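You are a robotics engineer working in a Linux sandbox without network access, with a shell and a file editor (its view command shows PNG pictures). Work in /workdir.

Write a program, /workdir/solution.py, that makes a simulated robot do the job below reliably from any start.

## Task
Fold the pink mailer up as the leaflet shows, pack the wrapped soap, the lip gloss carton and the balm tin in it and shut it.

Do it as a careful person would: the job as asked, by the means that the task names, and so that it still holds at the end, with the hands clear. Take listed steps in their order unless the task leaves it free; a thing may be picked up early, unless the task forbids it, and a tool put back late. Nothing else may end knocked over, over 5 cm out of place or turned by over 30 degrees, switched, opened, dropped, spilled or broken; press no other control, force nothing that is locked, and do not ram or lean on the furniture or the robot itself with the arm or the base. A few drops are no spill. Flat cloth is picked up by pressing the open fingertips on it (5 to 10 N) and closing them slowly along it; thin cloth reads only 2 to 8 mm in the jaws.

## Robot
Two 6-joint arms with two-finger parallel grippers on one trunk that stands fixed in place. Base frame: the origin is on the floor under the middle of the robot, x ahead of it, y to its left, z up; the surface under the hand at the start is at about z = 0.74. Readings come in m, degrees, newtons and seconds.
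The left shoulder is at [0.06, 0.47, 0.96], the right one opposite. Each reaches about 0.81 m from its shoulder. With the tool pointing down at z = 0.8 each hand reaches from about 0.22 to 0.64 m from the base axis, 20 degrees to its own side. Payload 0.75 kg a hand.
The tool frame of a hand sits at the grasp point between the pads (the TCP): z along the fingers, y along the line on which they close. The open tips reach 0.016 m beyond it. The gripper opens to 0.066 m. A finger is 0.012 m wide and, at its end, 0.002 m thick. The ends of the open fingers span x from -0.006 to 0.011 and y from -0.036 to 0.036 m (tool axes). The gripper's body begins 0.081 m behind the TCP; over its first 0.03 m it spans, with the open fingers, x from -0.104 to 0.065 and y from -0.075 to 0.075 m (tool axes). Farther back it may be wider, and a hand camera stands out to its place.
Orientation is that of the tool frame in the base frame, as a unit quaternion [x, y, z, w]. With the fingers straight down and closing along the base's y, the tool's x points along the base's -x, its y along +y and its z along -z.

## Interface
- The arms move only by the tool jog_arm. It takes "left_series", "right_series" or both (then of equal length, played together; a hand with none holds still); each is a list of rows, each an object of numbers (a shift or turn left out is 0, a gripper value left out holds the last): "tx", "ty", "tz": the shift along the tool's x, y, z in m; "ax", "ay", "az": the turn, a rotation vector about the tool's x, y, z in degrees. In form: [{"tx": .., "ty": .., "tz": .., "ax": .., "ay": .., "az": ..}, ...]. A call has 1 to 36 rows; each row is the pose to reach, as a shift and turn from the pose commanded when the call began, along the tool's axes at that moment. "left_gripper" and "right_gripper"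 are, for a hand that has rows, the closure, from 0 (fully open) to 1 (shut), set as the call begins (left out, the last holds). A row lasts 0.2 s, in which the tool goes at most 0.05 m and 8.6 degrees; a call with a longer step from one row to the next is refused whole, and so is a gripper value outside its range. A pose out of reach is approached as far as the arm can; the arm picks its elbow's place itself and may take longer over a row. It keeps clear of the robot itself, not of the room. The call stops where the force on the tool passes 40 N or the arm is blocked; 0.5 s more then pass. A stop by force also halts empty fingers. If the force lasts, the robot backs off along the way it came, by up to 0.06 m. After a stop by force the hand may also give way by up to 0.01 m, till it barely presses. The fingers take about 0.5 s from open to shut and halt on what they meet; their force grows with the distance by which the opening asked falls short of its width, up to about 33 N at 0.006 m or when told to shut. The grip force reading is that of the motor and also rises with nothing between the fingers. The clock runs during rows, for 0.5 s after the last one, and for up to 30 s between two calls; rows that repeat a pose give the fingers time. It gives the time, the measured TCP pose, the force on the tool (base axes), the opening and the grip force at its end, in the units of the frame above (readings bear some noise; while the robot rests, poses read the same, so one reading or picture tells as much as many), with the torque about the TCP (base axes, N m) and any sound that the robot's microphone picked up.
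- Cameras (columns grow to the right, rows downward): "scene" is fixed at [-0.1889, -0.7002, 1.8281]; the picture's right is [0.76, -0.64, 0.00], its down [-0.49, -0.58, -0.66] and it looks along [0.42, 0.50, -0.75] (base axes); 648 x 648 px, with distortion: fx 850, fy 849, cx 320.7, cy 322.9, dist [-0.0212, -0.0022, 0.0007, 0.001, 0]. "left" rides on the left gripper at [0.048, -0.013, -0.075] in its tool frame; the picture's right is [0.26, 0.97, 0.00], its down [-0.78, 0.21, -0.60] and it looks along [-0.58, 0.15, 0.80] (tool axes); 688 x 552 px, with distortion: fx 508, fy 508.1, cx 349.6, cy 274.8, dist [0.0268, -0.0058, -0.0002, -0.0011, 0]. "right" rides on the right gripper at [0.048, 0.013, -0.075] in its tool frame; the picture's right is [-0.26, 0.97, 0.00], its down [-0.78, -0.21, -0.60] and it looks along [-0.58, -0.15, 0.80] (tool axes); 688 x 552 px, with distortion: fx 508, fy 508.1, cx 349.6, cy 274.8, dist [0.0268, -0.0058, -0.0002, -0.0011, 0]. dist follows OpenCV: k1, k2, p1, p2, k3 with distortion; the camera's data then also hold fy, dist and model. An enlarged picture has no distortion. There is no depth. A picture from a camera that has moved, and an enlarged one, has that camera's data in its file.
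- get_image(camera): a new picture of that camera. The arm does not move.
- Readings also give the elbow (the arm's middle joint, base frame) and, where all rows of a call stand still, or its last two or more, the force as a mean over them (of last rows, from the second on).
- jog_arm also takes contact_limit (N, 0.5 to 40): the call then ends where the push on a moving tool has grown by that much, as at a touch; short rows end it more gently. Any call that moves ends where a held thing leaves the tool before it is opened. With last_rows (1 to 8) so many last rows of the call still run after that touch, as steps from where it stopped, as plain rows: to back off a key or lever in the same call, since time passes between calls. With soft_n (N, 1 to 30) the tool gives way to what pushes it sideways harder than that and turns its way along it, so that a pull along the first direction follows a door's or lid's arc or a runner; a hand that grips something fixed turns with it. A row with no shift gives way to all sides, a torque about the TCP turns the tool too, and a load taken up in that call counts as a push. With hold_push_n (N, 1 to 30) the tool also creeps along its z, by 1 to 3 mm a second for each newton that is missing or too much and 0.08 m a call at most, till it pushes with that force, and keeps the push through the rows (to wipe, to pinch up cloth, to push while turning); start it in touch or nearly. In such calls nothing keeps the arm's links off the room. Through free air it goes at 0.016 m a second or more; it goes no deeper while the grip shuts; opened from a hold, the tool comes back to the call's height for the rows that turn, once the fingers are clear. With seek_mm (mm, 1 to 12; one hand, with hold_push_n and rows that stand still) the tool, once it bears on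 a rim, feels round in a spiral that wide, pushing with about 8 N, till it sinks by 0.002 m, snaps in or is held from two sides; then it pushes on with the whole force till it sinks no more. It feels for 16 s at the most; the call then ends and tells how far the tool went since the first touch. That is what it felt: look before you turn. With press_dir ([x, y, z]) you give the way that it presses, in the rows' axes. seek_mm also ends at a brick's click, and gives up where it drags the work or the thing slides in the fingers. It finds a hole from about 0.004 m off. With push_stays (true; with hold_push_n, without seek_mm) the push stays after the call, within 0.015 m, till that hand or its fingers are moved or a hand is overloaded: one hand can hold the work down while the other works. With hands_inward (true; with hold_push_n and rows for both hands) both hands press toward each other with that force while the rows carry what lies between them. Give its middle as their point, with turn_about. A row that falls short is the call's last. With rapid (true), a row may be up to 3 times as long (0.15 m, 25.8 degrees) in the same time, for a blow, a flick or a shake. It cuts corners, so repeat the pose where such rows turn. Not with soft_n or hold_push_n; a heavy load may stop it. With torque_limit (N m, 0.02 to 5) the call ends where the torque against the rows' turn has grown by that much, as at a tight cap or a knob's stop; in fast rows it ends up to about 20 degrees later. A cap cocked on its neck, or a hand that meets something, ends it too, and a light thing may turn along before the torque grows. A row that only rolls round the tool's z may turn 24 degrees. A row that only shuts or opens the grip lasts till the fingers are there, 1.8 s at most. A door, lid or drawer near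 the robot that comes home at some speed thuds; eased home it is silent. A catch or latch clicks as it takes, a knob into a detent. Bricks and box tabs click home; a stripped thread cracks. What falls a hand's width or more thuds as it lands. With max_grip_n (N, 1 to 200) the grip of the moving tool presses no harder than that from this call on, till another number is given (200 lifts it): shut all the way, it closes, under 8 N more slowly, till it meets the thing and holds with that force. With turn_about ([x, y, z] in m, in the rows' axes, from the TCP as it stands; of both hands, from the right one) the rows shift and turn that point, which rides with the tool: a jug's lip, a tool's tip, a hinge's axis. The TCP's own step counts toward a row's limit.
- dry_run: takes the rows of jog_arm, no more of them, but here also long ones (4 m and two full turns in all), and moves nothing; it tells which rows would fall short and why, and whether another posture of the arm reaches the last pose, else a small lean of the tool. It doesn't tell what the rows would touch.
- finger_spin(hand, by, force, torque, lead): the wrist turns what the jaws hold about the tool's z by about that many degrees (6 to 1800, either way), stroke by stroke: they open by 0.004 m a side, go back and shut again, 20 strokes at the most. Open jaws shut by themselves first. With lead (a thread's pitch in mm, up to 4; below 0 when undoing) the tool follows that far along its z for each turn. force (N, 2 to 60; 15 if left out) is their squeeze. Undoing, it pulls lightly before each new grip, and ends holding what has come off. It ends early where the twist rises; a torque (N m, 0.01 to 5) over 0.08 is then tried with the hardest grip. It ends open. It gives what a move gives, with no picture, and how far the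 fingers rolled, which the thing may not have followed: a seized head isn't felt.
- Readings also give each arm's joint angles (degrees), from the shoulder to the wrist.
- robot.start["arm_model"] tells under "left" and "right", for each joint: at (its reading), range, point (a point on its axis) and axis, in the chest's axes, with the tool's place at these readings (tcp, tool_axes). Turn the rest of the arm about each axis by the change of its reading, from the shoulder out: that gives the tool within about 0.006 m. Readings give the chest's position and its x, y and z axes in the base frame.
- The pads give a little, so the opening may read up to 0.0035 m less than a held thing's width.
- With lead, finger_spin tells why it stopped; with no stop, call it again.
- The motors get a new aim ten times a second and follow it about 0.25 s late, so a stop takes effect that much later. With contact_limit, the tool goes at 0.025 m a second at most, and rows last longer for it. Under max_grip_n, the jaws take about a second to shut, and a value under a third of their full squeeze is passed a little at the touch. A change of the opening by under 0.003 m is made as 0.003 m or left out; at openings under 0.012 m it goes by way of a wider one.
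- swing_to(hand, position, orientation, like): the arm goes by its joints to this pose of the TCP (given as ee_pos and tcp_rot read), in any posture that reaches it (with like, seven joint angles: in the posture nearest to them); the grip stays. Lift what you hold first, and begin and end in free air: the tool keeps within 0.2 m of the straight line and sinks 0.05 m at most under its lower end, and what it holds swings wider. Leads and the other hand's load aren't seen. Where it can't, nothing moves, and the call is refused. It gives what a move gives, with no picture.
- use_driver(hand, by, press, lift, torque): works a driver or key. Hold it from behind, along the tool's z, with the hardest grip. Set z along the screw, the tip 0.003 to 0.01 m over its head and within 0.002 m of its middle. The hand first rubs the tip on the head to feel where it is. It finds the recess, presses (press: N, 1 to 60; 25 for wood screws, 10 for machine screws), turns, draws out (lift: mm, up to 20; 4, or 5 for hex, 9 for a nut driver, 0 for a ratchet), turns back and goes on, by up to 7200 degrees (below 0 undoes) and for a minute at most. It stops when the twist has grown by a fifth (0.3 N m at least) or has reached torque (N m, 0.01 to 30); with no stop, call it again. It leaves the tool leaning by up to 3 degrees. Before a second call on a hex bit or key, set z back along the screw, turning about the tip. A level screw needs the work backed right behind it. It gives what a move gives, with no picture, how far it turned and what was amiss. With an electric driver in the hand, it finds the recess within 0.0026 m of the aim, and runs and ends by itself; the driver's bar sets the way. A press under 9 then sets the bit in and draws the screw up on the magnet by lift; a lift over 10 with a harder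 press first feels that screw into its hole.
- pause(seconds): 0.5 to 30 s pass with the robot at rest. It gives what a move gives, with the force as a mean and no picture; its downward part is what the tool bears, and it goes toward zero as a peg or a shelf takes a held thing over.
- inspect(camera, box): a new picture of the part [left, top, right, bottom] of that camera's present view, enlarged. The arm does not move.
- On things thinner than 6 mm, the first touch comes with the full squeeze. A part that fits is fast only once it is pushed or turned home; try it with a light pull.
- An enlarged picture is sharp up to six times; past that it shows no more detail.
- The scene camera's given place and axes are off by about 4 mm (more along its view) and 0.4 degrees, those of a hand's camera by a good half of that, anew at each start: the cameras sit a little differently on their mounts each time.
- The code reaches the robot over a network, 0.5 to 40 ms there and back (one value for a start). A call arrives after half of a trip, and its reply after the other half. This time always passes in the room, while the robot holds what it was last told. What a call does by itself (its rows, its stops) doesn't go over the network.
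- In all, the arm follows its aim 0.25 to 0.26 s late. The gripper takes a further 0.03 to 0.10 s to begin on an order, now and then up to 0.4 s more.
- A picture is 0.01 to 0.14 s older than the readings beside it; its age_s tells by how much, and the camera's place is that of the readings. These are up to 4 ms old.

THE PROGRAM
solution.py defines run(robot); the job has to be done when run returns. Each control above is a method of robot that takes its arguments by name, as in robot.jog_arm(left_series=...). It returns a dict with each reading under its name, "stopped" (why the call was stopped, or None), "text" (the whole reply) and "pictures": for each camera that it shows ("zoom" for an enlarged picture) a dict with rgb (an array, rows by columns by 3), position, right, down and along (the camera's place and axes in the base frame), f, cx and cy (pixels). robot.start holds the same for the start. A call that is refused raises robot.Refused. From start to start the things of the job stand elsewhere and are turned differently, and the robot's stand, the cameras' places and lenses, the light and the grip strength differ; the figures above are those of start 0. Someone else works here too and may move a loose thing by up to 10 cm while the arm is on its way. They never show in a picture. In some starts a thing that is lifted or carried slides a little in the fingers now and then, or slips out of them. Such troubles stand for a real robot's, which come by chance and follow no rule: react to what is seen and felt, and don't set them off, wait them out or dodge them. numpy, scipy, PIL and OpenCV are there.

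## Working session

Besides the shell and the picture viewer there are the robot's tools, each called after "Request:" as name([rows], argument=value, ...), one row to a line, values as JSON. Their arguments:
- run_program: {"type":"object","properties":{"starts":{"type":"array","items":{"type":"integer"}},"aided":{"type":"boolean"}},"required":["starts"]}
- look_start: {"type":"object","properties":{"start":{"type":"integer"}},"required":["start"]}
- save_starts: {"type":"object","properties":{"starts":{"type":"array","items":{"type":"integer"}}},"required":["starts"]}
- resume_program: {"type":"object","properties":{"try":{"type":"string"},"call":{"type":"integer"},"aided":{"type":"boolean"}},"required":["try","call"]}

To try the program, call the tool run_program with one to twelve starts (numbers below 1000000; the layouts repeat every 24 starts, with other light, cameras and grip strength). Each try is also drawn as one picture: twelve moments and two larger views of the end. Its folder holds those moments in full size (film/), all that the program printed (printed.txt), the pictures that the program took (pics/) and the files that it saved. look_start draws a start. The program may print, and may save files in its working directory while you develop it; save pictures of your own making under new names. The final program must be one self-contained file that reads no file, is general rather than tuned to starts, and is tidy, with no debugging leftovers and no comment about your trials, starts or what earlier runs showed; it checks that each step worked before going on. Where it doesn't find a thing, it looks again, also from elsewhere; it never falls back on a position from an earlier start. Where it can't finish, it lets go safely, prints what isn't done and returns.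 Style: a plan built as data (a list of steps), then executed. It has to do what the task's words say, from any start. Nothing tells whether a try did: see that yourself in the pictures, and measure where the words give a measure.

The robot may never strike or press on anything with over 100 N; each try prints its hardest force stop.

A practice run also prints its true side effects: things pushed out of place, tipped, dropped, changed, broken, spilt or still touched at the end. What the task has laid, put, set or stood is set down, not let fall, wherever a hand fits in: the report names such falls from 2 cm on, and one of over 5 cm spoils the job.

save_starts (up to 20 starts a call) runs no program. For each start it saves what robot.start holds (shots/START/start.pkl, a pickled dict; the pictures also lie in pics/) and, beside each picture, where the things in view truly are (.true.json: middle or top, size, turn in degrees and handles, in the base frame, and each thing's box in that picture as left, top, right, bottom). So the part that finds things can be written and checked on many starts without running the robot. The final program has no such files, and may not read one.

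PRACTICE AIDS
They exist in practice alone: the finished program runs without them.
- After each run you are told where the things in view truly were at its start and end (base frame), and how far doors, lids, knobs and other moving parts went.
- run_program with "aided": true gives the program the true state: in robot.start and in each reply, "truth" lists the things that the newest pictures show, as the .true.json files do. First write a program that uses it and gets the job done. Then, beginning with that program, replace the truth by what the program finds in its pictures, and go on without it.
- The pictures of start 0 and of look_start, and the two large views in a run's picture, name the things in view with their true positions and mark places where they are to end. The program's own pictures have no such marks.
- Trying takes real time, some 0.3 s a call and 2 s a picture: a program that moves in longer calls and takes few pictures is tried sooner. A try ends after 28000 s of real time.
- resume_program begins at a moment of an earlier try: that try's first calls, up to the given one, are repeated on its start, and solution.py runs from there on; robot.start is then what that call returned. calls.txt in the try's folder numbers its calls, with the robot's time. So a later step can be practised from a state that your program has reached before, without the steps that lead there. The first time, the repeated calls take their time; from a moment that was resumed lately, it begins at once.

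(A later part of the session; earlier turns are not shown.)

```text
Trouble: the right hand has no hold of the soap.
soap [-45.   4.  12.] -96 0
carton [-8. -3. 12.] -92 0
tin [44.  3. 11.] -38 0
#485 end ([0.38, 0.09, 0.741], -27.0, 0) bw=91 l=91 lfe=90 liw=99 llwi=90 low=90 lwto=80

start 123: the program ran to its end; ended at 1868 s after 692 calls; force stops 1, the hardest at 41 N; side effects: none; picture: runs/095_start123/film.png
truly, at the start (base frame, m): pink mailer middle [0.409, 0.287, 0.741], turned -56.0 degrees; wrapped soap middle [0.451, -0.255, 0.755], turned 170.0 degrees; pink mailer inside top [0.413, 0.29, 0.743], turned -56.0 degrees; lip gloss carton middle [0.465, -0.171, 0.755], turned 170.0 degrees; balm tin middle [0.478, -0.092, 0.754], turned 170.0 degrees; pink mailer front wall middle [0.335, 0.236, 0.741], turned to 0.0 degrees (shut 90.0, open 0.0); pink mailer right front ear middle [0.401, 0.141, 0.741], turned to -0.0 degrees (shut 90.0, open 0.0); pink mailer right outer wall middle [0.48, 0.184, 0.741], turned to -0.0 degrees (shut 90.0, open 0.0); pink mailer right wall top middle [0.5, 0.156, 0.741], turned to 0.0 degrees (shut 90.0, open 0.0); project board middle [0.465, -0.171, 0.743], turned 170.0 degrees; pink mailer left front ear middle [0.27, 0.333, 0.741], turned to -0.0 degrees (shut 90.0, open 0.0); pink mailer right inner wall middle [0.519, 0.127, 0.741], turned to 0.0 degrees (shut 90.0, open 0.0); pink mailer back wall middle [0.484, 0.339, 0.741], turned to -0.0 degrees (shut 90.0, open 0.0); pink mailer right back ear middle [0.549, 0.242, 0.741], turned to 0.0 degrees (shut 90.0, open 0.0); pink mailer left outer wall middle [0.339, 0.391, 0.741], turned to -0.0 degrees (shut 90.0, open 0.0); pink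 mailer left wall top middle [0.319, 0.419, 0.741], turned to 0.0 degrees (shut 90.0, open 0.0)
truly, at the end (base frame, m): pink mailer middle [0.38, 0.125, 0.741], turned -26.0 degrees; wrapped soap middle [0.337, 0.135, 0.752], turned -122.0 degrees; lip gloss carton middle [0.374, 0.117, 0.752], turned -116.0 degrees; balm tin middle [0.418, 0.085, 0.751], turned -129.0 degrees; pillow mist middle [0.486, -0.62, 0.786], turned -90.0 degrees; earplugs middle [0.476, -0.7, 0.752], turned -78.0 degrees; pink mailer left lid wing middle [0.309, 0.158, 0.82], turned to 98.5 degrees (shut 90.0, open 0.0); pink mailer left wall top middle [0.299, 0.165, 0.805], turned to 80.0 degrees (shut 90.0, open 0.0); pink mailer lid middle [0.385, 0.136, 0.839], turned to 53.3 degrees (shut 90.0, open 0.0); pink mailer left outer wall middle [0.296, 0.166, 0.773], turned to 89.6 degrees (shut 90.0, open 0.0); pink mailer left inner wall middle [0.302, 0.163, 0.775], turned to 99.3 degrees (shut 90.0, open 0.0); pink mailer back wall middle [0.406, 0.178, 0.773], turned to 90.2 degrees (shut 90.0, open 0.0); pink mailer left front ear middle [0.285, 0.136, 0.771], turned to 89.5 degrees (shut 90.0, open 0.0); pink mailer tuck flap middle [0.354, 0.072, 0.862], turned to 59.4 degrees (shut 90.0, open 0.0)
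truly, parts that move: pink mailer front wall turns from 90 (shut) to 0 (open) degrees: 0 at the start, -0.1 to 137.6 on the way, 90.7 at the end; pink mailer right front ear turns from 90 (shut) to 0 (open) degrees: -0 at the start, -4.2 to 144.3 on the way, 89.5 at the end; pink mailer right outer wall turns from 90 (shut) to 0 (open) degrees: -0 at the start, -0.6 to 90.4 on the way, 89.6 at the end; pink mailer right wall top turns from 90 (shut) to 0 (open) degrees: 0 at the start, 0 to 82.7 on the way, 80.8 at the end; pink mailer left front ear turns from 90 (shut) to 0 (open) degrees: -0 at the start, -4.2 to 153.9 on the way, 89.5 at the end; pink mailer right inner wall turns from 90 (shut) to 0 (open) degrees: 0 at the start, 0 to 103.1 on the way, 98.5 at the end; pink mailer back wall turns from 90 (shut) to 0 (open) degrees: -0 at the start, -0 to 142.6 on the way, 90.2 at the end; pink mailer right back ear turns from 90 (shut) to 0 (open) degrees: 0 at the start, -13.7 to 145.1 on the way, 89.5 at the end
Trouble: the left hand was stopped.
Trouble: tuck lid in did not come out right.
Trouble: tuck lid in did not come out right.
Trouble: tuck lid in did not come out right.
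Trouble: reopen lid did not come out right.
Trouble: tuck lid in did not come out right.
Trouble: tuck lid in did not come out right.
GAVE UP 12 shut the lid 691 a step failed again and again
soap [-43. -10.  12.] -96 0
carton [ -2. -10.  12.] -90 0
tin [ 51. -19.  11.] -103 0
#692 end ([0.38, 0.125, 0.741], -26.0, 0) bw=90 l=53 lfe=90 liw=99 llwi=98 low=90 lwto=80 tuf=59

start 124: the program ran to its end; ended at 1056 s after 442 calls; force stops 0; side effects: none; picture: runs/095_start124/film.png
truly, at the start (base frame, m): pink mailer middle [0.365, 0.237, 0.741], turned -61.0 degrees; wrapped soap middle [0.398, -0.297, 0.755], turned -158.0 degrees; pink mailer inside top [0.368, 0.239, 0.743], turned -61.0 degrees; lip gloss carton middle [0.366, -0.218, 0.755], turned -158.0 degrees; balm tin middle [0.336, -0.144, 0.754], turned -158.0 degrees; pink mailer right front ear middle [0.342, 0.092, 0.741], turned to -0.0 degrees (shut 90.0, open 0.0); pink mailer front wall middle [0.285, 0.194, 0.741], turned to 0.0 degrees (shut 90.0, open 0.0); pink mailer right outer wall middle [0.424, 0.127, 0.741], turned to -0.0 degrees (shut 90.0, open 0.0); pink mailer right wall top middle [0.441, 0.096, 0.741], turned to 0.0 degrees (shut 90.0, open 0.0); pink mailer right inner wall middle [0.458, 0.066, 0.741], turned to 0.0 degrees (shut 90.0, open 0.0); pink mailer right back ear middle [0.499, 0.177, 0.741], turned to 0.0 degrees (shut 90.0, open 0.0); pink mailer back wall middle [0.444, 0.28, 0.741], turned to -0.0 degrees (shut 90.0, open 0.0); pink mailer left front ear middle [0.231, 0.296, 0.741], turned to -0.0 degrees (shut 90.0, open 0.0); project board middle [0.366, -0.218, 0.743], turned -158.0 degrees; pink mailer left outer wall middle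 [0.305, 0.346, 0.741], turned to -0.0 degrees (shut 90.0, open 0.0); pink mailer left wall top middle [0.288, 0.377, 0.741], turned to 0.0 degrees (shut 90.0, open 0.0)
truly, at the end (base frame, m): pink mailer middle [0.361, 0.092, 0.741], turned -27.0 degrees; pink mailer left wall top middle [0.281, 0.133, 0.805], turned to 81.4 degrees (shut 90.0, open 0.0); pink mailer left back ear middle [0.295, 0.162, 0.771], turned to 89.5 degrees (shut 90.0, open 0.0); pink mailer left outer wall middle [0.278, 0.134, 0.773], turned to 89.6 degrees (shut 90.0, open 0.0); pink mailer left lid wing middle [0.289, 0.129, 0.779], turned to 93.0 degrees (shut 90.0, open 0.0); pink mailer left inner wall middle [0.284, 0.131, 0.775], turned to 97.8 degrees (shut 90.0, open 0.0); project board middle [0.366, -0.218, 0.743], turned -158.0 degrees; pillow mist middle [0.386, -0.67, 0.786], turned -90.0 degrees; pink mailer lid middle [0.361, 0.093, 0.802], turned to 91.4 degrees (shut 90.0, open 0.0); pink mailer back wall middle [0.387, 0.145, 0.773], turned to 90.9 degrees (shut 90.0, open 0.0); pink mailer tuck flap middle [0.336, 0.042, 0.772], turned to 88.2 degrees (shut 90.0, open 0.0); pink mailer front wall middle [0.335, 0.039, 0.773], turned to 89.4 degrees (shut 90.0, open 0.0); earplugs middle [0.376, -0.75, 0.752], turned -78.0 degrees; pink mailer right wall top middle [0.442, 0.052, 0.805], turned to 89.0 degrees (shut 90.0, open 0.0); pink mailer right lid wing middle [0.433, 0.057, 0.779], turned to 94.1 degrees (shut 90.0, open 0.0); pink mailer right inner wall middle [0.438, 0.054, 0.774], turned to 90.3 degrees (shut 90.0, open 0.0)
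truly, parts that move: pink mailer right front ear turns from 90 (shut) to 0 (open) degrees: -0 at the start, -5.6 to 145 on the way, 89.5 at the end; pink mailer front wall turns from 90 (shut) to 0 (open) degrees: 0 at the start, 0 to 138.6 on the way, 89.4 at the end; pink mailer right outer wall turns from 90 (shut) to 0 (open) degrees: -0 at the start, -0 to 90.5 on the way, 89.6 at the end; pink mailer right wall top turns from 90 (shut) to 0 (open) degrees: 0 at the start, -0.1 to 93.4 on the way, 89 at the end; pink mailer right inner wall turns from 90 (shut) to 0 (open) degrees: 0 at the start, 0 to 109.6 on the way, 90.3 at the end; pink mailer right back ear turns from 90 (shut) to 0 (open) degrees: 0 at the start, -18.1 to 145 on the way, 89.5 at the end; pink mailer back wall turns from 90 (shut) to 0 (open) degrees: -0 at the start, -0 to 144.2 on the way, 90.9 at the end; pink mailer left front ear turns from 90 (shut) to 0 (open) degrees: -0 at the start, -5.6 to 153.3 on the way, 89.5 at the end
Trouble: tuck lid in did not come out right.
soap [-40.  -0.  12.] -91 0
carton [-3.  2. 12.] -92 0
tin [43.  4. 11.] -68 0
#442 end ([0.361, 0.092, 0.741], -27.0, 0) bw=91 fw=89 l=91 lbe=90 liw=98 llwi=93 low=90 lwto=81 tuf=88

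start 125: the program ran to its end; ended at 1531 s after 567 calls; force stops 0; side effects: none; picture: runs/095_start125/film.png
truly, at the start (base frame, m): pink mailer middle [0.3, 0.141, 0.741], turned -105.0 degrees; wrapped soap middle [0.333, -0.195, 0.755], turned 17.0 degrees; pink mailer inside top [0.304, 0.14, 0.743], turned -105.0 degrees; lip gloss carton middle [0.358, -0.277, 0.755], turned 17.0 degrees; balm tin middle [0.382, -0.353, 0.754], turned 17.0 degrees; pink mailer back wall middle [0.388, 0.117, 0.741], turned to -0.0 degrees (shut 90.0, open 0.0); pink mailer right back ear middle [0.355, 0.005, 0.741], turned to 0.0 degrees (shut 90.0, open 0.0); pink mailer right outer wall middle [0.267, 0.02, 0.741], turned to -0.0 degrees (shut 90.0, open 0.0); pink mailer lid middle [0.473, 0.094, 0.741], turned to -0.0 degrees (shut 90.0, open 0.0); pink mailer right wall top middle [0.258, -0.013, 0.741], turned to 0.0 degrees (shut 90.0, open 0.0); pink mailer right lid wing middle [0.446, -0.008, 0.741], turned to 0.0 degrees (shut 90.0, open 0.0); pink mailer front wall middle [0.213, 0.165, 0.741], turned to 0.0 degrees (shut 90.0, open 0.0); pink mailer left back ear middle [0.417, 0.23, 0.741], turned to 0.0 degrees (shut 90.0, open 0.0); project board middle [0.358, -0.277, 0.743], turned 17.0 degrees; pink mailer right front ear middle [0.183, 0.052, 0.741], turned to -0.0 degrees (shut 90.0, open 0.0); pink mailer right inner wall middle [0.249, -0.046, 0.741], turned to 0.0 degrees (shut 90.0, open 0.0)
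truly, at the end (base frame, m): pink mailer middle [0.35, 0.1, 0.741], turned -27.0 degrees; project board middle [0.358, -0.277, 0.743], turned 17.0 degrees; pink mailer left wall top middle [0.269, 0.14, 0.805], turned to 80.2 degrees (shut 90.0, open 0.0); pink mailer back wall middle [0.376, 0.152, 0.773], turned to 90.7 degrees (shut 90.0, open 0.0); pink mailer left lid wing middle [0.277, 0.137, 0.779], turned to 90.6 degrees (shut 90.0, open 0.0); pink mailer left outer wall middle [0.266, 0.142, 0.773], turned to 89.6 degrees (shut 90.0, open 0.0); pink mailer left inner wall middle [0.273, 0.139, 0.775], turned to 99.0 degrees (shut 90.0, open 0.0); pink mailer lid middle [0.351, 0.101, 0.802], turned to 91.5 degrees (shut 90.0, open 0.0)
truly, parts that move: pink mailer back wall turns from 90 (shut) to 0 (open) degrees: -0 at the start, -0 to 144.9 on the way, 90.7 at the end; pink mailer right back ear turns from 90 (shut) to 0 (open) degrees: 0 at the start, -20.1 to 142.4 on the way, 89.5 at the end; pink mailer right outer wall turns from 90 (shut) to 0 (open) degrees: -0 at the start, -0 to 90.5 on the way, 89.7 at the end; pink mailer lid turns from 90 (shut) to 0 (open) degrees: -0 at the start, -3.2 to 91.5 on the way, 91.5 at the end; pink mailer right wall top turns from 90 (shut) to 0 (open) degrees: 0 at the start, -0.2 to 92.9 on the way, 79.5 at the end; pink mailer right lid wing turns from 90 (shut) to 0 (open) degrees: 0 at the start, 0 to 163.7 on the way, 97.4 at the end; pink mailer front wall turns from 90 (shut) to 0 (open) degrees: 0 at the start, 0 to 138.9 on the way, 89.7 at the end; pink mailer left back ear turns from 90 (shut) to 0 (open) degrees: 0 at the start, -2.3 to 146 on the way, 89.5 at the end
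Trouble: press lid did not come out right.
Trouble: the mailer was moved.
Trouble: the mailer was moved.
Trouble: the left hand was stopped.
Trouble: the left hand was stopped.
Trouble: the mailer was moved.
soap [-45.   1.  12.] 90 0
carton [-9.  6. 12.] 89 0
tin [41.  3. 11.] 137 0
#567 end ([0.35, 0.1, 0.741], -27.0, 0) bw=91 l=92 liw=99 llwi=91 low=90 lwto=80

start 126: the program ran to its end; ended at 1094 s after 456 calls; force stops 0; side effects: none; picture: runs/095_start126/film.png
truly, at the start (base frame, m): pink mailer middle [0.371, 0.141, 0.741], turned -87.0 degrees; wrapped soap middle [0.431, -0.163, 0.755], turned 86.0 degrees; pink mailer inside top [0.375, 0.142, 0.743], turned -87.0 degrees; lip gloss carton middle [0.515, -0.168, 0.755], turned 86.0 degrees; balm tin middle [0.595, -0.174, 0.754], turned 86.0 degrees; pink mailer left outer wall middle [0.364, 0.266, 0.741], turned to -0.0 degrees (shut 90.0, open 0.0); pink mailer back wall middle [0.462, 0.146, 0.741], turned to -0.0 degrees (shut 90.0, open 0.0); pink mailer front wall middle [0.281, 0.137, 0.741], turned to 0.0 degrees (shut 90.0, open 0.0); pink mailer left back ear middle [0.454, 0.262, 0.741], turned to 0.0 degrees (shut 90.0, open 0.0); pink mailer left wall top middle [0.363, 0.301, 0.741], turned to 0.0 degrees (shut 90.0, open 0.0); pink mailer left front ear middle [0.276, 0.253, 0.741], turned to -0.0 degrees (shut 90.0, open 0.0); pink mailer left inner wall middle [0.361, 0.335, 0.741], turned to 0.0 degrees (shut 90.0, open 0.0); pink mailer right outer wall middle [0.378, 0.017, 0.741], turned to -0.0 degrees (shut 90.0, open 0.0); pink mailer lid middle [0.55, 0.151, 0.741], turned to -0.0 degrees (shut 90.0, open 0.0); pink mailer left lid wing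 middle [0.545, 0.256, 0.741], turned to 0.0 degrees (shut 90.0, open 0.0); pink mailer right back ear middle [0.466, 0.03, 0.741], turned to 0.0 degrees (shut 90.0, open 0.0)
truly, at the end (base frame, m): pink mailer middle [0.372, 0.101, 0.741], turned -27.0 degrees; pink mailer left wall top middle [0.292, 0.143, 0.805], turned to 81.9 degrees (shut 90.0, open 0.0); pink mailer back wall middle [0.398, 0.153, 0.773], turned to 91.1 degrees (shut 90.0, open 0.0); pink mailer left lid wing middle [0.299, 0.14, 0.779], turned to 89.6 degrees (shut 90.0, open 0.0); pink mailer left outer wall middle [0.289, 0.144, 0.773], turned to 89.6 degrees (shut 90.0, open 0.0); pink mailer left inner wall middle [0.295, 0.141, 0.774], turned to 97.4 degrees (shut 90.0, open 0.0); pink mailer lid middle [0.372, 0.101, 0.802], turned to 91.2 degrees (shut 90.0, open 0.0)
truly, parts that move: pink mailer left outer wall turns from 90 (shut) to 0 (open) degrees: -0 at the start, -0 to 90.4 on the way, 89.6 at the end; pink mailer back wall turns from 90 (shut) to 0 (open) degrees: -0 at the start, -0.1 to 141.8 on the way, 91.1 at the end; pink mailer front wall turns from 90 (shut) to 0 (open) degrees: 0 at the start, 0 to 138.3 on the way, 89.3 at the end; pink mailer left back ear turns from 90 (shut) to 0 (open) degrees: 0 at the start, -13.6 to 145 on the way, 89.5 at the end; pink mailer left wall top turns from 90 (shut) to 0 (open) degrees: 0 at the start, 0 to 99.4 on the way, 81.9 at the end; pink mailer left front ear turns from 90 (shut) to 0 (open) degrees: -0 at the start, -5.2 to 151 on the way, 89.5 at the end; pink mailer left inner wall turns from 90 (shut) to 0 (open) degrees: 0 at the start, 0 to 107 on the way, 97.4 at the end; pink mailer right outer wall turns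 from 90 (shut) to 0 (open) degrees: -0 at the start, -0 to 90.4 on the way, 89.7 at the end
soap [-47.   7.  12.] 88 0
carton [-9.  6. 12.] 86 0
tin [43.  5. 11.] 162 0
#456 end ([0.372, 0.101, 0.741], -27.0, 0) bw=91 l=91 liw=97 llwi=90 low=90 lwto=82

start 127: the program ran to its end; ended at 1263 s after 516 calls; force stops 0; side effects: none; picture: runs/095_start127/film.png
truly, at the start (base frame, m): pink mailer middle [0.384, 0.16, 0.741], turned -77.0 degrees; wrapped soap middle [0.448, -0.159, 0.755], turned 28.0 degrees; pink mailer inside top [0.388, 0.161, 0.743], turned -77.0 degrees; lip gloss carton middle [0.487, -0.234, 0.755], turned 28.0 degrees; balm tin middle [0.525, -0.305, 0.754], turned 28.0 degrees; project board middle [0.487, -0.234, 0.743], turned 28.0 degrees; pink mailer right inner wall middle [0.428, -0.029, 0.741], turned to 0.0 degrees (shut 90.0, open 0.0); pink mailer right wall top middle [0.421, 0.005, 0.741], turned to 0.0 degrees (shut 90.0, open 0.0); pink mailer right front ear middle [0.324, 0.027, 0.741], turned to -0.0 degrees (shut 90.0, open 0.0); pink mailer right outer wall middle [0.413, 0.039, 0.741], turned to -0.0 degrees (shut 90.0, open 0.0); pink mailer front wall middle [0.296, 0.14, 0.741], turned to 0.0 degrees (shut 90.0, open 0.0); pink mailer right back ear middle [0.497, 0.068, 0.741], turned to 0.0 degrees (shut 90.0, open 0.0); pink mailer left front ear middle [0.27, 0.253, 0.741], turned to -0.0 degrees (shut 90.0, open 0.0); pink mailer back wall middle [0.472, 0.181, 0.741], turned to -0.0 degrees (shut 90.0, open 0.0); pink mailer left outer wall middle [0.355, 0.282, 0.741], turned to -0.0 degrees (shut 90.0, open 0.0); pink mailer left wall top middle [0.347, 0.316, 0.741],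 turned to 0.0 degrees (shut 90.0, open 0.0)
truly, at the end (base frame, m): pink mailer middle [0.375, 0.101, 0.741], turned -26.0 degrees; pink mailer left wall top middle [0.294, 0.141, 0.805], turned to 80.5 degrees (shut 90.0, open 0.0); pink mailer back wall middle [0.401, 0.154, 0.773], turned to 90.4 degrees (shut 90.0, open 0.0); pink mailer left lid wing middle [0.302, 0.138, 0.781], turned to 90.9 degrees (shut 90.0, open 0.0); pink mailer left outer wall middle [0.291, 0.142, 0.773], turned to 89.6 degrees (shut 90.0, open 0.0); pink mailer left inner wall middle [0.298, 0.139, 0.775], turned to 98.8 degrees (shut 90.0, open 0.0); pink mailer lid middle [0.376, 0.102, 0.804], turned to 90.1 degrees (shut 90.0, open 0.0)
truly, parts that move: pink mailer right inner wall turns from 90 (shut) to 0 (open) degrees: 0 at the start, 0 to 110.6 on the way, 100.6 at the end; pink mailer right wall top turns from 90 (shut) to 0 (open) degrees: 0 at the start, 0 to 79.8 on the way, 78.6 at the end; pink mailer right front ear turns from 90 (shut) to 0 (open) degrees: -0 at the start, -5.3 to 143.6 on the way, 89.5 at the end; pink mailer right outer wall turns from 90 (shut) to 0 (open) degrees: -0 at the start, -0.1 to 90.4 on the way, 89.7 at the end; pink mailer front wall turns from 90 (shut) to 0 (open) degrees: 0 at the start, 0 to 138.4 on the way, 89.9 at the end; pink mailer right back ear turns from 90 (shut) to 0 (open) degrees: 0 at the start, -12.4 to 142.7 on the way, 89.5 at the end; pink mailer left front ear turns from 90 (shut) to 0 (open) degrees: -0 at the start, -5.3 to 150 on the way, 89.5 at the end; pink mailer back wall turns from 90 (shut) to 0 (open) degrees: -0 at the start, -0 to 142 on the way, 90.4 at the end
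Trouble: tuck lid in did not come out right.
Trouble: the left hand was stopped.
Trouble: the left hand was stopped.
Trouble: the left hand was stopped.
soap [-45.  -5.  12.] 88 0
carton [-9. -4. 12.] 87 0
tin [42. -2. 11.] 132 0
#516 end ([0.375, 0.101, 0.741], -26.0, 0) bw=90 l=90 lfe=90 liw=99 llwi=91 low=90 lwto=80

start 128: the program ran to its end; ended at 1132 s after 468 calls; force stops 0; side effects: none; picture: runs/095_start128/film.png
truly, at the start (base frame, m): pink mailer middle [0.32, 0.16, 0.741], turned -73.0 degrees; wrapped soap middle [0.312, -0.167, 0.755], turned 88.0 degrees; lip gloss carton middle [0.396, -0.169, 0.755], turned 88.0 degrees; balm tin middle [0.476, -0.171, 0.754], turned 88.0 degrees; pink mailer right outer wall middle [0.357, 0.041, 0.741], turned to -0.0 degrees (shut 90.0, open 0.0); pink mailer back wall middle [0.406, 0.187, 0.741], turned to -0.0 degrees (shut 90.0, open 0.0); pink mailer front wall middle [0.233, 0.133, 0.741], turned to 0.0 degrees (shut 90.0, open 0.0); pink mailer right back ear middle [0.439, 0.076, 0.741], turned to 0.0 degrees (shut 90.0, open 0.0); pink mailer right wall top middle [0.367, 0.007, 0.741], turned to 0.0 degrees (shut 90.0, open 0.0); project board middle [0.396, -0.169, 0.743], turned 88.0 degrees; pink mailer right inner wall middle [0.377, -0.025, 0.741], turned to 0.0 degrees (shut 90.0, open 0.0); pink mailer left outer wall middle [0.283, 0.28, 0.741], turned to -0.0 degrees (shut 90.0, open 0.0); pink mailer left back ear middle [0.37, 0.298, 0.741], turned to 0.0 degrees (shut 90.0, open 0.0); pink mailer lid middle [0.491, 0.213, 0.741], turned to -0.0 degrees (shut 90.0, open 0.0); pink mailer left front ear middle [0.2, 0.245, 0.741], turned to -0.0 degrees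 (shut 90.0, open 0.0); pink mailer right lid wing middle [0.523, 0.113, 0.741], turned to 0.0 degrees (shut 90.0, open 0.0)
truly, at the end (base frame, m): pink mailer middle [0.35, 0.093, 0.741], turned -29.0 degrees; project board middle [0.397, -0.169, 0.743], turned 88.0 degrees; pink mailer left wall top middle [0.271, 0.136, 0.805], turned to 80.0 degrees (shut 90.0, open 0.0); pink mailer back wall middle [0.378, 0.144, 0.773], turned to 91.0 degrees (shut 90.0, open 0.0); pink mailer left lid wing middle [0.278, 0.133, 0.779], turned to 89.8 degrees (shut 90.0, open 0.0); pink mailer left outer wall middle [0.268, 0.138, 0.773], turned to 89.6 degrees (shut 90.0, open 0.0); pink mailer left inner wall middle [0.274, 0.134, 0.775], turned to 99.3 degrees (shut 90.0, open 0.0); pink mailer lid middle [0.35, 0.093, 0.802], turned to 91.3 degrees (shut 90.0, open 0.0); pink mailer front wall middle [0.321, 0.041, 0.773], turned to 89.3 degrees (shut 90.0, open 0.0); pink mailer tuck flap middle [0.323, 0.044, 0.772], turned to 88.3 degrees (shut 90.0, open 0.0)
truly, parts that move: pink mailer right outer wall turns from 90 (shut) to 0 (open) degrees: -0 at the start, -0.7 to 90.5 on the way, 89.7 at the end; pink mailer back wall turns from 90 (shut) to 0 (open) degrees: -0 at the start, -0 to 145.9 on the way, 91 at the end; pink mailer front wall turns from 90 (shut) to 0 (open) degrees: 0 at the start, -0.1 to 138.4 on the way, 89.3 at the end; pink mailer right back ear turns from 90 (shut) to 0 (open) degrees: 0 at the start, -22.6 to 149.2 on the way, 89.5 at the end; pink mailer right wall top turns from 90 (shut) to 0 (open) degrees: 0 at the start, 0 to 99 on the way, 79.6 at the end; pink mailer right inner wall turns from 90 (shut) to 0 (open) degrees: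 0 at the start, 0 to 106.8 on the way, 99.6 at the end; pink mailer left outer wall turns from 90 (shut) to 0 (open) degrees: -0 at the start, -0 to 90.4 on the way, 89.6 at the end; pink mailer left back ear turns from 90 (shut) to 0 (open) degrees: 0 at the start, -22.6 to 146 on the way, 89.5 at the end
soap [-44.   6.  12.] 87 0
carton [-4.  6. 12.] 92 0
tin [45.  3. 11.] 180 0
#468 end ([0.35, 0.093, 0.741], -29.0, 0) bw=91 fw=89 l=91 lfe=90 liw=99 llwi=90 low=90 lwto=80 tuf=88

start 129: the program ran to its end; ended at 1186 s after 502 calls; force stops 0; side effects: none; picture: runs/095_start129/film.png
truly, at the start (base frame, m): pink mailer middle [0.357, 0.155, 0.741], turned -78.0 degrees; wrapped soap middle [0.313, -0.269, 0.755], turned 53.0 degrees; pink mailer inside top [0.361, 0.156, 0.743], turned -78.0 degrees; lip gloss carton middle [0.381, -0.32, 0.755], turned 53.0 degrees; balm tin middle [0.445, -0.369, 0.754], turned 53.0 degrees; project board middle [0.381, -0.32, 0.743], turned 53.0 degrees; pink mailer right outer wall middle [0.384, 0.033, 0.741], turned to -0.0 degrees (shut 90.0, open 0.0); pink mailer right wall top middle [0.391, -0.001, 0.741], turned to 0.0 degrees (shut 90.0, open 0.0); pink mailer front wall middle [0.269, 0.136, 0.741], turned to 0.0 degrees (shut 90.0, open 0.0); pink mailer right inner wall middle [0.398, -0.035, 0.741], turned to 0.0 degrees (shut 90.0, open 0.0); pink mailer right back ear middle [0.469, 0.06, 0.741], turned to 0.0 degrees (shut 90.0, open 0.0); pink mailer back wall middle [0.446, 0.174, 0.741], turned to -0.0 degrees (shut 90.0, open 0.0); pink mailer right lid wing middle [0.555, 0.09, 0.741], turned to 0.0 degrees (shut 90.0, open 0.0); pink mailer left front ear middle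 [0.246, 0.25, 0.741], turned to -0.0 degrees (shut 90.0, open 0.0); pink mailer left outer wall middle [0.331, 0.277, 0.741], turned to -0.0 degrees (shut 90.0, open 0.0); pink mailer lid middle [0.533, 0.193, 0.741], turned to -0.0 degrees (shut 90.0, open 0.0)
truly, at the end (base frame, m): pink mailer middle [0.364, 0.101, 0.741], turned -27.0 degrees; project board middle [0.381, -0.32, 0.743], turned 53.0 degrees; pink mailer left wall top middle [0.284, 0.142, 0.805], turned to 80.9 degrees (shut 90.0, open 0.0); pink mailer back wall middle [0.391, 0.153, 0.773], turned to 91.2 degrees (shut 90.0, open 0.0); pink mailer left lid wing middle [0.291, 0.139, 0.779], turned to 89.5 degrees (shut 90.0, open 0.0); pink mailer left outer wall middle [0.281, 0.144, 0.773], turned to 89.6 degrees (shut 90.0, open 0.0); pink mailer left inner wall middle [0.287, 0.14, 0.775], turned to 98.4 degrees (shut 90.0, open 0.0); pink mailer lid middle [0.365, 0.102, 0.802], turned to 91.1 degrees (shut 90.0, open 0.0); pink mailer front wall middle [0.338, 0.048, 0.773], turned to 89.2 degrees (shut 90.0, open 0.0); pink mailer tuck flap middle [0.339, 0.051, 0.772], turned to 88.5 degrees (shut 90.0, open 0.0)
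truly, parts that move: pink mailer right outer wall turns from 90 (shut) to 0 (open) degrees: -0 at the start, -0 to 90.5 on the way, 89.6 at the end; pink mailer right wall top turns from 90 (shut) to 0 (open) degrees: 0 at the start, 0 to 98.8 on the way, 79.8 at the end; pink mailer front wall turns from 90 (shut) to 0 (open) degrees: 0 at the start, 0 to 137.8 on the way, 89.2 at the end; pink mailer right inner wall turns from 90 (shut) to 0 (open) degrees: 0 at the start, 0 to 111 on the way, 99.5 at the end; pink mailer right back ear turns from 90 (shut) to 0 (open) degrees: 0 at the start, -20.8 to 146 on the way, 89.5 at the end; pink mailer back wall turns from 90 (shut) to 0 (open) degrees: -0 at the start, -0.1 to 145.2 on the way, 91.2 at the end; pink mailer right lid wing turns from 90 (shut) to 0 (open) degrees: 0 at the start, 0 to 164.2 on the way, 97.7 at the end; pink mailer left front ear turns from 90 (shut) to 0 (open) degrees: -0 at the start, -4.4 to 151.6 on the way, 89.5 at the end
soap [-46.   6.  12.] 88 0
carton [-6.  4. 12.] 88 0
tin [44.  7. 11.] 171 0
#501 end ([0.364, 0.101, 0.741], -27.0, 0) bw=91 fw=89 l=91 lfe=90 liw=98 llwi=90 low=90 lwto=81 tuf=88

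start 130: the program ran to its end; ended at 1280 s after 508 calls; force stops 0; side effects: none; picture: runs/095_start130/film.png
truly, at the start (base frame, m): pink mailer middle [0.323, 0.198, 0.741], turned -59.0 degrees; pink mailer inside top [0.327, 0.2, 0.743], turned -59.0 degrees; lip gloss carton middle [0.395, -0.28, 0.755], turned 111.0 degrees; balm tin middle [0.47, -0.251, 0.754], turned 111.0 degrees; pink mailer right outer wall middle [0.388, 0.092, 0.741], turned to -0.0 degrees (shut 90.0, open 0.0); pink mailer right front ear middle [0.308, 0.053, 0.741], turned to -0.0 degrees (shut 90.0, open 0.0); pink mailer right wall top middle [0.406, 0.062, 0.741], turned to 0.0 degrees (shut 90.0, open 0.0); pink mailer front wall middle [0.246, 0.151, 0.741], turned to 0.0 degrees (shut 90.0, open 0.0); pink mailer right inner wall middle [0.424, 0.033, 0.741], turned to 0.0 degrees (shut 90.0, open 0.0); pink mailer right back ear middle [0.46, 0.146, 0.741], turned to 0.0 degrees (shut 90.0, open 0.0); project board middle [0.395, -0.28, 0.743], turned 111.0 degrees; pink mailer back wall middle [0.4, 0.245, 0.741], turned to -0.0 degrees (shut 90.0, open 0.0); pink mailer left front ear middle [0.186, 0.251, 0.741], turned to -0.0 degrees (shut 90.0, open 0.0); pink mailer right lid wing middle [0.532, 0.202, 0.741], turned to 0.0 degrees (shut 90.0, open 0.0); pink mailer left outer wall middle [0.258, 0.305, 0.741], turned to -0.0 degrees (shut 90.0, open 0.0); pink mailer lid middle [0.476, 0.292, 0.741], turned to -0.0 degrees (shut 90.0, open 0.0)
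truly, at the end (base frame, m): pink mailer middle [0.378, 0.108, 0.741], turned -48.0 degrees; pink mailer left wall top middle [0.318, 0.175, 0.805], turned to 80.1 degrees (shut 90.0, open 0.0); project board middle [0.395, -0.28, 0.743], turned 111.0 degrees; pink mailer left outer wall middle [0.316, 0.178, 0.773], turned to 89.6 degrees (shut 90.0, open 0.0); pink mailer left inner wall middle [0.321, 0.173, 0.775], turned to 99.1 degrees (shut 90.0, open 0.0); pink mailer left lid wing middle [0.326, 0.167, 0.779], turned to 98.2 degrees (shut 90.0, open 0.0); pink mailer lid middle [0.378, 0.108, 0.802], turned to 91.1 degrees (shut 90.0, open 0.0); pillow mist middle [0.386, -0.72, 0.786], turned -90.0 degrees; pink mailer front wall middle [0.334, 0.068, 0.773], turned to 89.2 degrees (shut 90.0, open 0.0); pink mailer tuck flap middle [0.336, 0.07, 0.772], turned to 88.5 degrees (shut 90.0, open 0.0); pink mailer back wall middle [0.422, 0.147, 0.773], turned to 91.2 degrees (shut 90.0, open 0.0); pink mailer right wall top middle [0.438, 0.041, 0.805], turned to 80.7 degrees (shut 90.0, open 0.0); pink mailer right lid wing middle [0.433, 0.047, 0.779], turned to 90.1 degrees (shut 90.0, open 0.0)
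truly, parts that move: pink mailer right outer wall turns from 90 (shut) to 0 (open) degrees: -0 at the start, -0.3 to 90.5 on the way, 89.6 at the end; pink mailer right front ear turns from 90 (shut) to 0 (open) degrees: -0 at the start, -5 to 144.8 on the way, 89.5 at the end; pink mailer right wall top turns from 90 (shut) to 0 (open) degrees: 0 at the start, -0.1 to 87 on the way, 80.7 at the end; pink mailer front wall turns from 90 (shut) to 0 (open) degrees: 0 at the start, 0 to 138.2 on the way, 89.2 at the end; pink mailer right inner wall turns from 90 (shut) to 0 (open) degrees: 0 at the start, 0 to 107.2 on the way, 98.5 at the end; pink mailer right back ear turns from 90 (shut) to 0 (open) degrees: 0 at the start, -11.6 to 147.9 on the way, 89.5 at the end; pink mailer back wall turns from 90 (shut) to 0 (open) degrees: -0 at the start, -0 to 141.6 on the way, 91.2 at the end; pink mailer left front ear turns from 90 (shut) to 0 (open) degrees: -0 at the start, -5 to 151.9 on the way, 89.5 at the end
Trouble: tuck lid in did not come out right.
Trouble: reopen lid did not come out right.
soap [-41.   7.  12.] 89 0
carton [-4.  8. 12.] 91 0
tin [45.  8. 11.] -146 0
#508 end ([0.378, 0.108, 0.741], -48.0, 0) bw=91 fw=89 l=91 liw=99 llwi=98 low=90 lwto=80 rwto=81 tuf=88

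start 131: the program ran to its end; ended at 1340 s after 525 calls; force stops 0; side effects: none; picture: runs/095_start131/film.png
truly, at the start (base frame, m): pink mailer middle [0.411, 0.129, 0.741], turned -59.0 degrees; wrapped soap middle [0.376, -0.249, 0.755], turned 81.0 degrees; pink mailer inside top [0.414, 0.131, 0.743], turned -59.0 degrees; lip gloss carton middle [0.459, -0.263, 0.755], turned 81.0 degrees; balm tin middle [0.538, -0.275, 0.754], turned 81.0 degrees; project board middle [0.459, -0.263, 0.743], turned 81.0 degrees; pink mailer right front ear middle [0.395, -0.016, 0.741], turned to -0.0 degrees (shut 90.0, open 0.0); pink mailer front wall middle [0.333, 0.082, 0.741], turned to 0.0 degrees (shut 90.0, open 0.0); pink mailer right inner wall middle [0.511, -0.037, 0.741], turned to 0.0 degrees (shut 90.0, open 0.0); pink mailer left front ear middle [0.274, 0.182, 0.741], turned to -0.0 degrees (shut 90.0, open 0.0); pink mailer right wall top middle [0.494, -0.007, 0.741], turned to 0.0 degrees (shut 90.0, open 0.0); pink mailer right outer wall middle [0.475, 0.022, 0.741], turned to -0.0 degrees (shut 90.0, open 0.0); pink mailer left outer wall middle [0.346, 0.236, 0.741], turned to -0.0 degrees (shut 90.0, open 0.0); pink mailer left wall top middle [0.328, 0.266, 0.741], turned to 0.0 degrees (shut 90.0, open 0.0); pink mailer back wall middle [0.488, 0.176, 0.741], turned to -0.0 degrees (shut 90.0, open 0.0); pink mailer left inner wall middle [0.31, 0.295, 0.741], turned to 0.0 degrees (shut 90.0, open 0.0)
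truly, at the end (base frame, m): pink mailer middle [0.379, 0.109, 0.741], turned -26.0 degrees; project board middle [0.46, -0.263, 0.743], turned 81.0 degrees; pink mailer left wall top middle [0.298, 0.149, 0.805], turned to 80.5 degrees (shut 90.0, open 0.0); pink mailer back wall middle [0.405, 0.162, 0.773], turned to 90.7 degrees (shut 90.0, open 0.0); pink mailer left lid wing middle [0.306, 0.146, 0.779], turned to 91.2 degrees (shut 90.0, open 0.0); pink mailer left outer wall middle [0.295, 0.15, 0.773], turned to 89.6 degrees (shut 90.0, open 0.0); pink mailer left inner wall middle [0.301, 0.147, 0.775], turned to 98.7 degrees (shut 90.0, open 0.0); pink mailer lid middle [0.379, 0.11, 0.802], turned to 91.4 degrees (shut 90.0, open 0.0); pink mailer left front ear middle [0.283, 0.119, 0.772], turned to 89.5 degrees (shut 90.0, open 0.0)
truly, parts that move: pink mailer right front ear turns from 90 (shut) to 0 (open) degrees: -0 at the start, -2.4 to 145.7 on the way, 89.5 at the end; pink mailer front wall turns from 90 (shut) to 0 (open) degrees: 0 at the start, -0.3 to 136.4 on the way, 89.2 at the end; pink mailer right inner wall turns from 90 (shut) to 0 (open) degrees: 0 at the start, 0 to 106.7 on the way, 99.8 at the end; pink mailer left front ear turns from 90 (shut) to 0 (open) degrees: -0 at the start, -2.4 to 147.5 on the way, 89.5 at the end; pink mailer right wall top turns from 90 (shut) to 0 (open) degrees: 0 at the start, 0 to 89.7 on the way, 79.4 at the end; pink mailer right outer wall turns from 90 (shut) to 0 (open) degrees: -0 at the start, -0 to 90.4 on the way, 89.7 at the end; pink mailer left outer wall turns from 90 (shut) to 0 (open) degrees: -0 at the start, -0 to 90.4 on the way, 89.6 at the end; pink mailer left wall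 top turns from 90 (shut) to 0 (open) degrees: 0 at the start, 0 to 99.4 on the way, 80.5 at the end
Trouble: lift flap did not come out right.
Trouble: press lid did not come out right.
Trouble: the left hand was stopped on its way.
Trouble: the left hand was stopped.
soap [-46.   1.  12.] 87 0
carton [-9.  0. 12.] 89 0
tin [41.  6. 11.] -174 0
#525 end ([0.379, 0.109, 0.741], -26.0, 0) bw=91 l=91 lfe=90 liw=99 llwi=91 low=90 lwto=80
```

```bash
cd /workdir; for s in 120 124 125 131; do echo "== $s"; awk '/^CK 12/{f=1} f' runs/095_start$s/log.txt | cut -c1-170 | sed 's/ r:m\[[^]]*\] op[0-9]*//; s/ rock 0\/0//' | grep -E "CK|LOOK|TROUBLE|done|down|\(24,|\(58,|STOP|stop"; done
```

```text
== 120
CK 12 428
#440 LOOK 0.83 9s at(358,107,-26) err(1,-1,0.0) liw=90/99 lwto=90/80 tuf=62/60
#440 crease_tuck done l:m[0 0 1] op30 box(0,-1,0,z0,t0) l=2 tuf=60
#448 (24, 122, 42, 68) l:m[ 1 -2  6] op57 box(1,-2,0,z0,t0) 
#452 (58, 120, 42, 68) l:m[ 1 -2  5] op62 box(0,-1,0,z0,t0) l=55
#455 down l:m[ 0 -1 -0] op66 box(1,-7,0,z0,t0) l=91 tuf=88
#465 LOOK 0.66 HAND 29s at(358,99,-27) err(-3,0,0.1) l=91/91 liw=90/99 lwto=90/80 tuf=90/88
#465 tuck_lid_in done l:m[ 0 -1  1] op66 box(-3,-0,0,z0,t0) 
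#479 LOOK 0.72 HAND 30s at(359,99,-27) err(-3,-0,-0.0) l=91/91 liw=90/99 lwto=90/80 tuf=64/88
#479 press_lid done l:m[ 0 -1  0] op66 box(-3,-0,0,z0,t0) 
#479 TROUBLE press lid did not come out right l:m[ 0 -1  0] op66 box(-3,-0,0,z0,t0) 
#483 LOOK 0.75 HAND 19s at(358,99,-27) err(-3,-0,0.2) l=90/91 liw=90/99 lwto=90/80 tuf=83/88
CK 13 483
== 124
CK 12 400
#412 LOOK 0.92 1s at(362,101,-26) err(-2,1,-0.3) liw=90/98 lwto=90/81 tuf=65/60
#412 crease_tuck done l:m[0 0 0] op30 box(-1,2,-0,z0,t0) tuf=60
#420 (24, 122, 42, 68) l:m[ 1 -1  5] op57 box(-1,1,-0,z0,t0) rlwi=94 tuf=119
#424 (58, 120, 42, 68) l:m[0 1 2] op58 box(-1,-0,-0,z0,t0) l=56
#427 down l:m[ 0 -3  0] op66 box(-1,-7,-0,z0,t0) l=89 tuf=91
#437 LOOK 0.77 HAND 21s at(359,95,-26) err(-2,-0,-0.5) l=91/91 liw=90/98 lwto=90/81 tuf=63/88
#437 tuck_lid_in done l:m[ 0 -0 -0] op66 box(-2,0,-0,z0,t0) l=91 tuf=88
#437 TROUBLE tuck lid in did not come out right l:m[ 0 -0 -0] op66 box(-2,0,-0,z0,t0) 
#441 LOOK 0.72 HAND 11s at(360,95,-26) err(-2,-0,-0.4) l=91/91 liw=90/98 lwto=90/81 tuf=88/88
CK 13 441
== 125
CK 12 426
#438 LOOK 0.96 1s at(348,104,-27) err(1,-1,0.1) liw=90/99 lwto=90/80 tuf=61/60
#438 crease_tuck done l:m[ 1  1 -1] op30 box(1,-1,0,z0,t0) tuf=60
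#446 (24, 122, 42, 68) l:m[ 0 -3  7] op59 box(1,-1,0,z0,t0) l=20
#450 (58, 120, 42, 68) l:m[ 0 -6  7] op59 box(1,-1,0,z0,t0) l=53
STOP 451 stopped in row 2 (left hand): the held thing left the tool; the commanded pose is now the 
#456 down l:m[-0 -1 -1] op66 box(1,-2,0,z0,t0) l=90 tuf=89
#466 LOOK 0.83 HAND 21s at(349,101,-27) err(-1,1,0.0) l=91/91 liw=90/99 lwto=90/80
#466 tuck_lid_in done l:m[-1 -1 -2] op66 box(-1,1,0,z0,t0) 
#480 LOOK 0.84 HAND 21s at(350,102,-27) err(-1,-1,-0.0) l=91/91 liw=90/99 llwi=95/91 lwto=90/80
#480 press_lid done l:m[-1 -0 -2] op66 box(-2,-0,-0,z0,t0) 
#480 TROUBLE press lid did not come out right l:m[-1 -0 -2] op66 box(-2,-0,-0,z0,t0) 
#487 LOOK 0.85 HAND 25s at(349,101,-27) err(-1,-0,-0.0) l=90/91 liw=90/99 llwi=103/91 lwto=90/80
#489 TROUBLE the mailer was moved l:m[-2 -2  0] op66 box(24,-24,22,z0,t0) 
#499 LOOK 0.84 HAND 28s at(349,102,-27) err(-1,-0,0.0) l=91/91 liw=90/99 llwi=110/91 lwto=90/80
#501 TROUBLE the mailer was moved l:m[-2 -1 -1] op66 box(23,-23,20,z0,t0) 
#511 LOOK 0.86 HAND 15s at(349,101,-27) err(-1,1,0.1) l=87/91 liw=90/99 llwi=124/91 lwto=90/80
#521 TROUBLE the left hand was stopped l:m[ 0 -0 -0] op0 box(-0,2,0,z0,t0) 
#534 LOOK 0.83 HAND 20s at(349,102,-26) err(-1,0,-0.3) l=91/92 liw=90/99 llwi=124/91 lwto=90/80
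#544 TROUBLE the left hand was stopped l:m[-0  0 -0] op0 box(-1,1,1,z0,t0) 
#557 LOOK 0.80 HAND 20s at(350,103,-26) err(-1,-1,-0.4) l=90/92 liw=90/99 llwi=126/91 lwto=90/80
#559 TROUBLE the mailer was moved l:m[-2 -1  1] op66 box(25,-24,21,z0,t0) 
#566 LOOK 0.80 HAND 15s at(348,103,-26) err(1,1,-0.3) l=91/92 liw=90/99 llwi=142/91 lwto=90/80
CK 13 566
== 131
CK 12 439
#451 LOOK 0.80 9s at(383,109,-27) err(-1,-1,-0.0) liw=90/99 lwto=90/80 tuf=69/59
#451 crease_tuck done l:m[ 0  1 -0] op30 box(-1,-0,-0,z0,t0) tuf=59
#459 (24, 122, 42, 68) l:m[ 1 -1  8] op59 box(-1,-1,-0,z0,t0) l=16
#463 (58, 120, 42, 68) l:m[ 2 -5  9] op59 box(-0,-1,-0,z0,t0) l=50
#466 down l:m[-2 -1 -1] op66 box(-3,-2,-0,z0,t0) l=89 tuf=91
#473 LOOK 0.79 HAND 19s at(381,107,-27) err(-1,0,-0.1) l=88/91 liw=90/99 lwto=90/80
#473 tuck_lid_in done l:m[ 0 -1  1] op66 box(-2,1,-0,z0,t0) l=91
#484 LOOK 0.78 HAND 19s at(381,107,-27) err(-1,0,-0.0) l=91/91 liw=90/99 lwto=90/80
#484 press_lid done l:m[-0 -1  1] op66 box(-2,1,-0,z0,t0) 
#484 TROUBLE press lid did not come out right l:m[-0 -1  1] op66 box(-2,1,-0,z0,t0) 
#488 LOOK 0.77 HAND 20s at(380,108,-27) err(-0,0,-0.1) l=92/91 liw=90/99 lwto=90/80
#494 TROUBLE the left hand was stopped on its way l:m[ 0 -0 -0] op0 box(-0,2,1,z1,t0) 
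#504 LOOK 0.77 HAND 18s at(381,107,-26) err(-1,1,0.7) l=90/91 liw=90/99 lwto=90/80
#514 TROUBLE the left hand was stopped l:m[-0  0 -0] op0 box(-2,1,1,z1,t0) 
#524 LOOK 0.78 HAND 14s at(382,108,-26) err(-2,0,0.3) l=91/91 liw=90/99 lwto=90/80
CK 13 524
```

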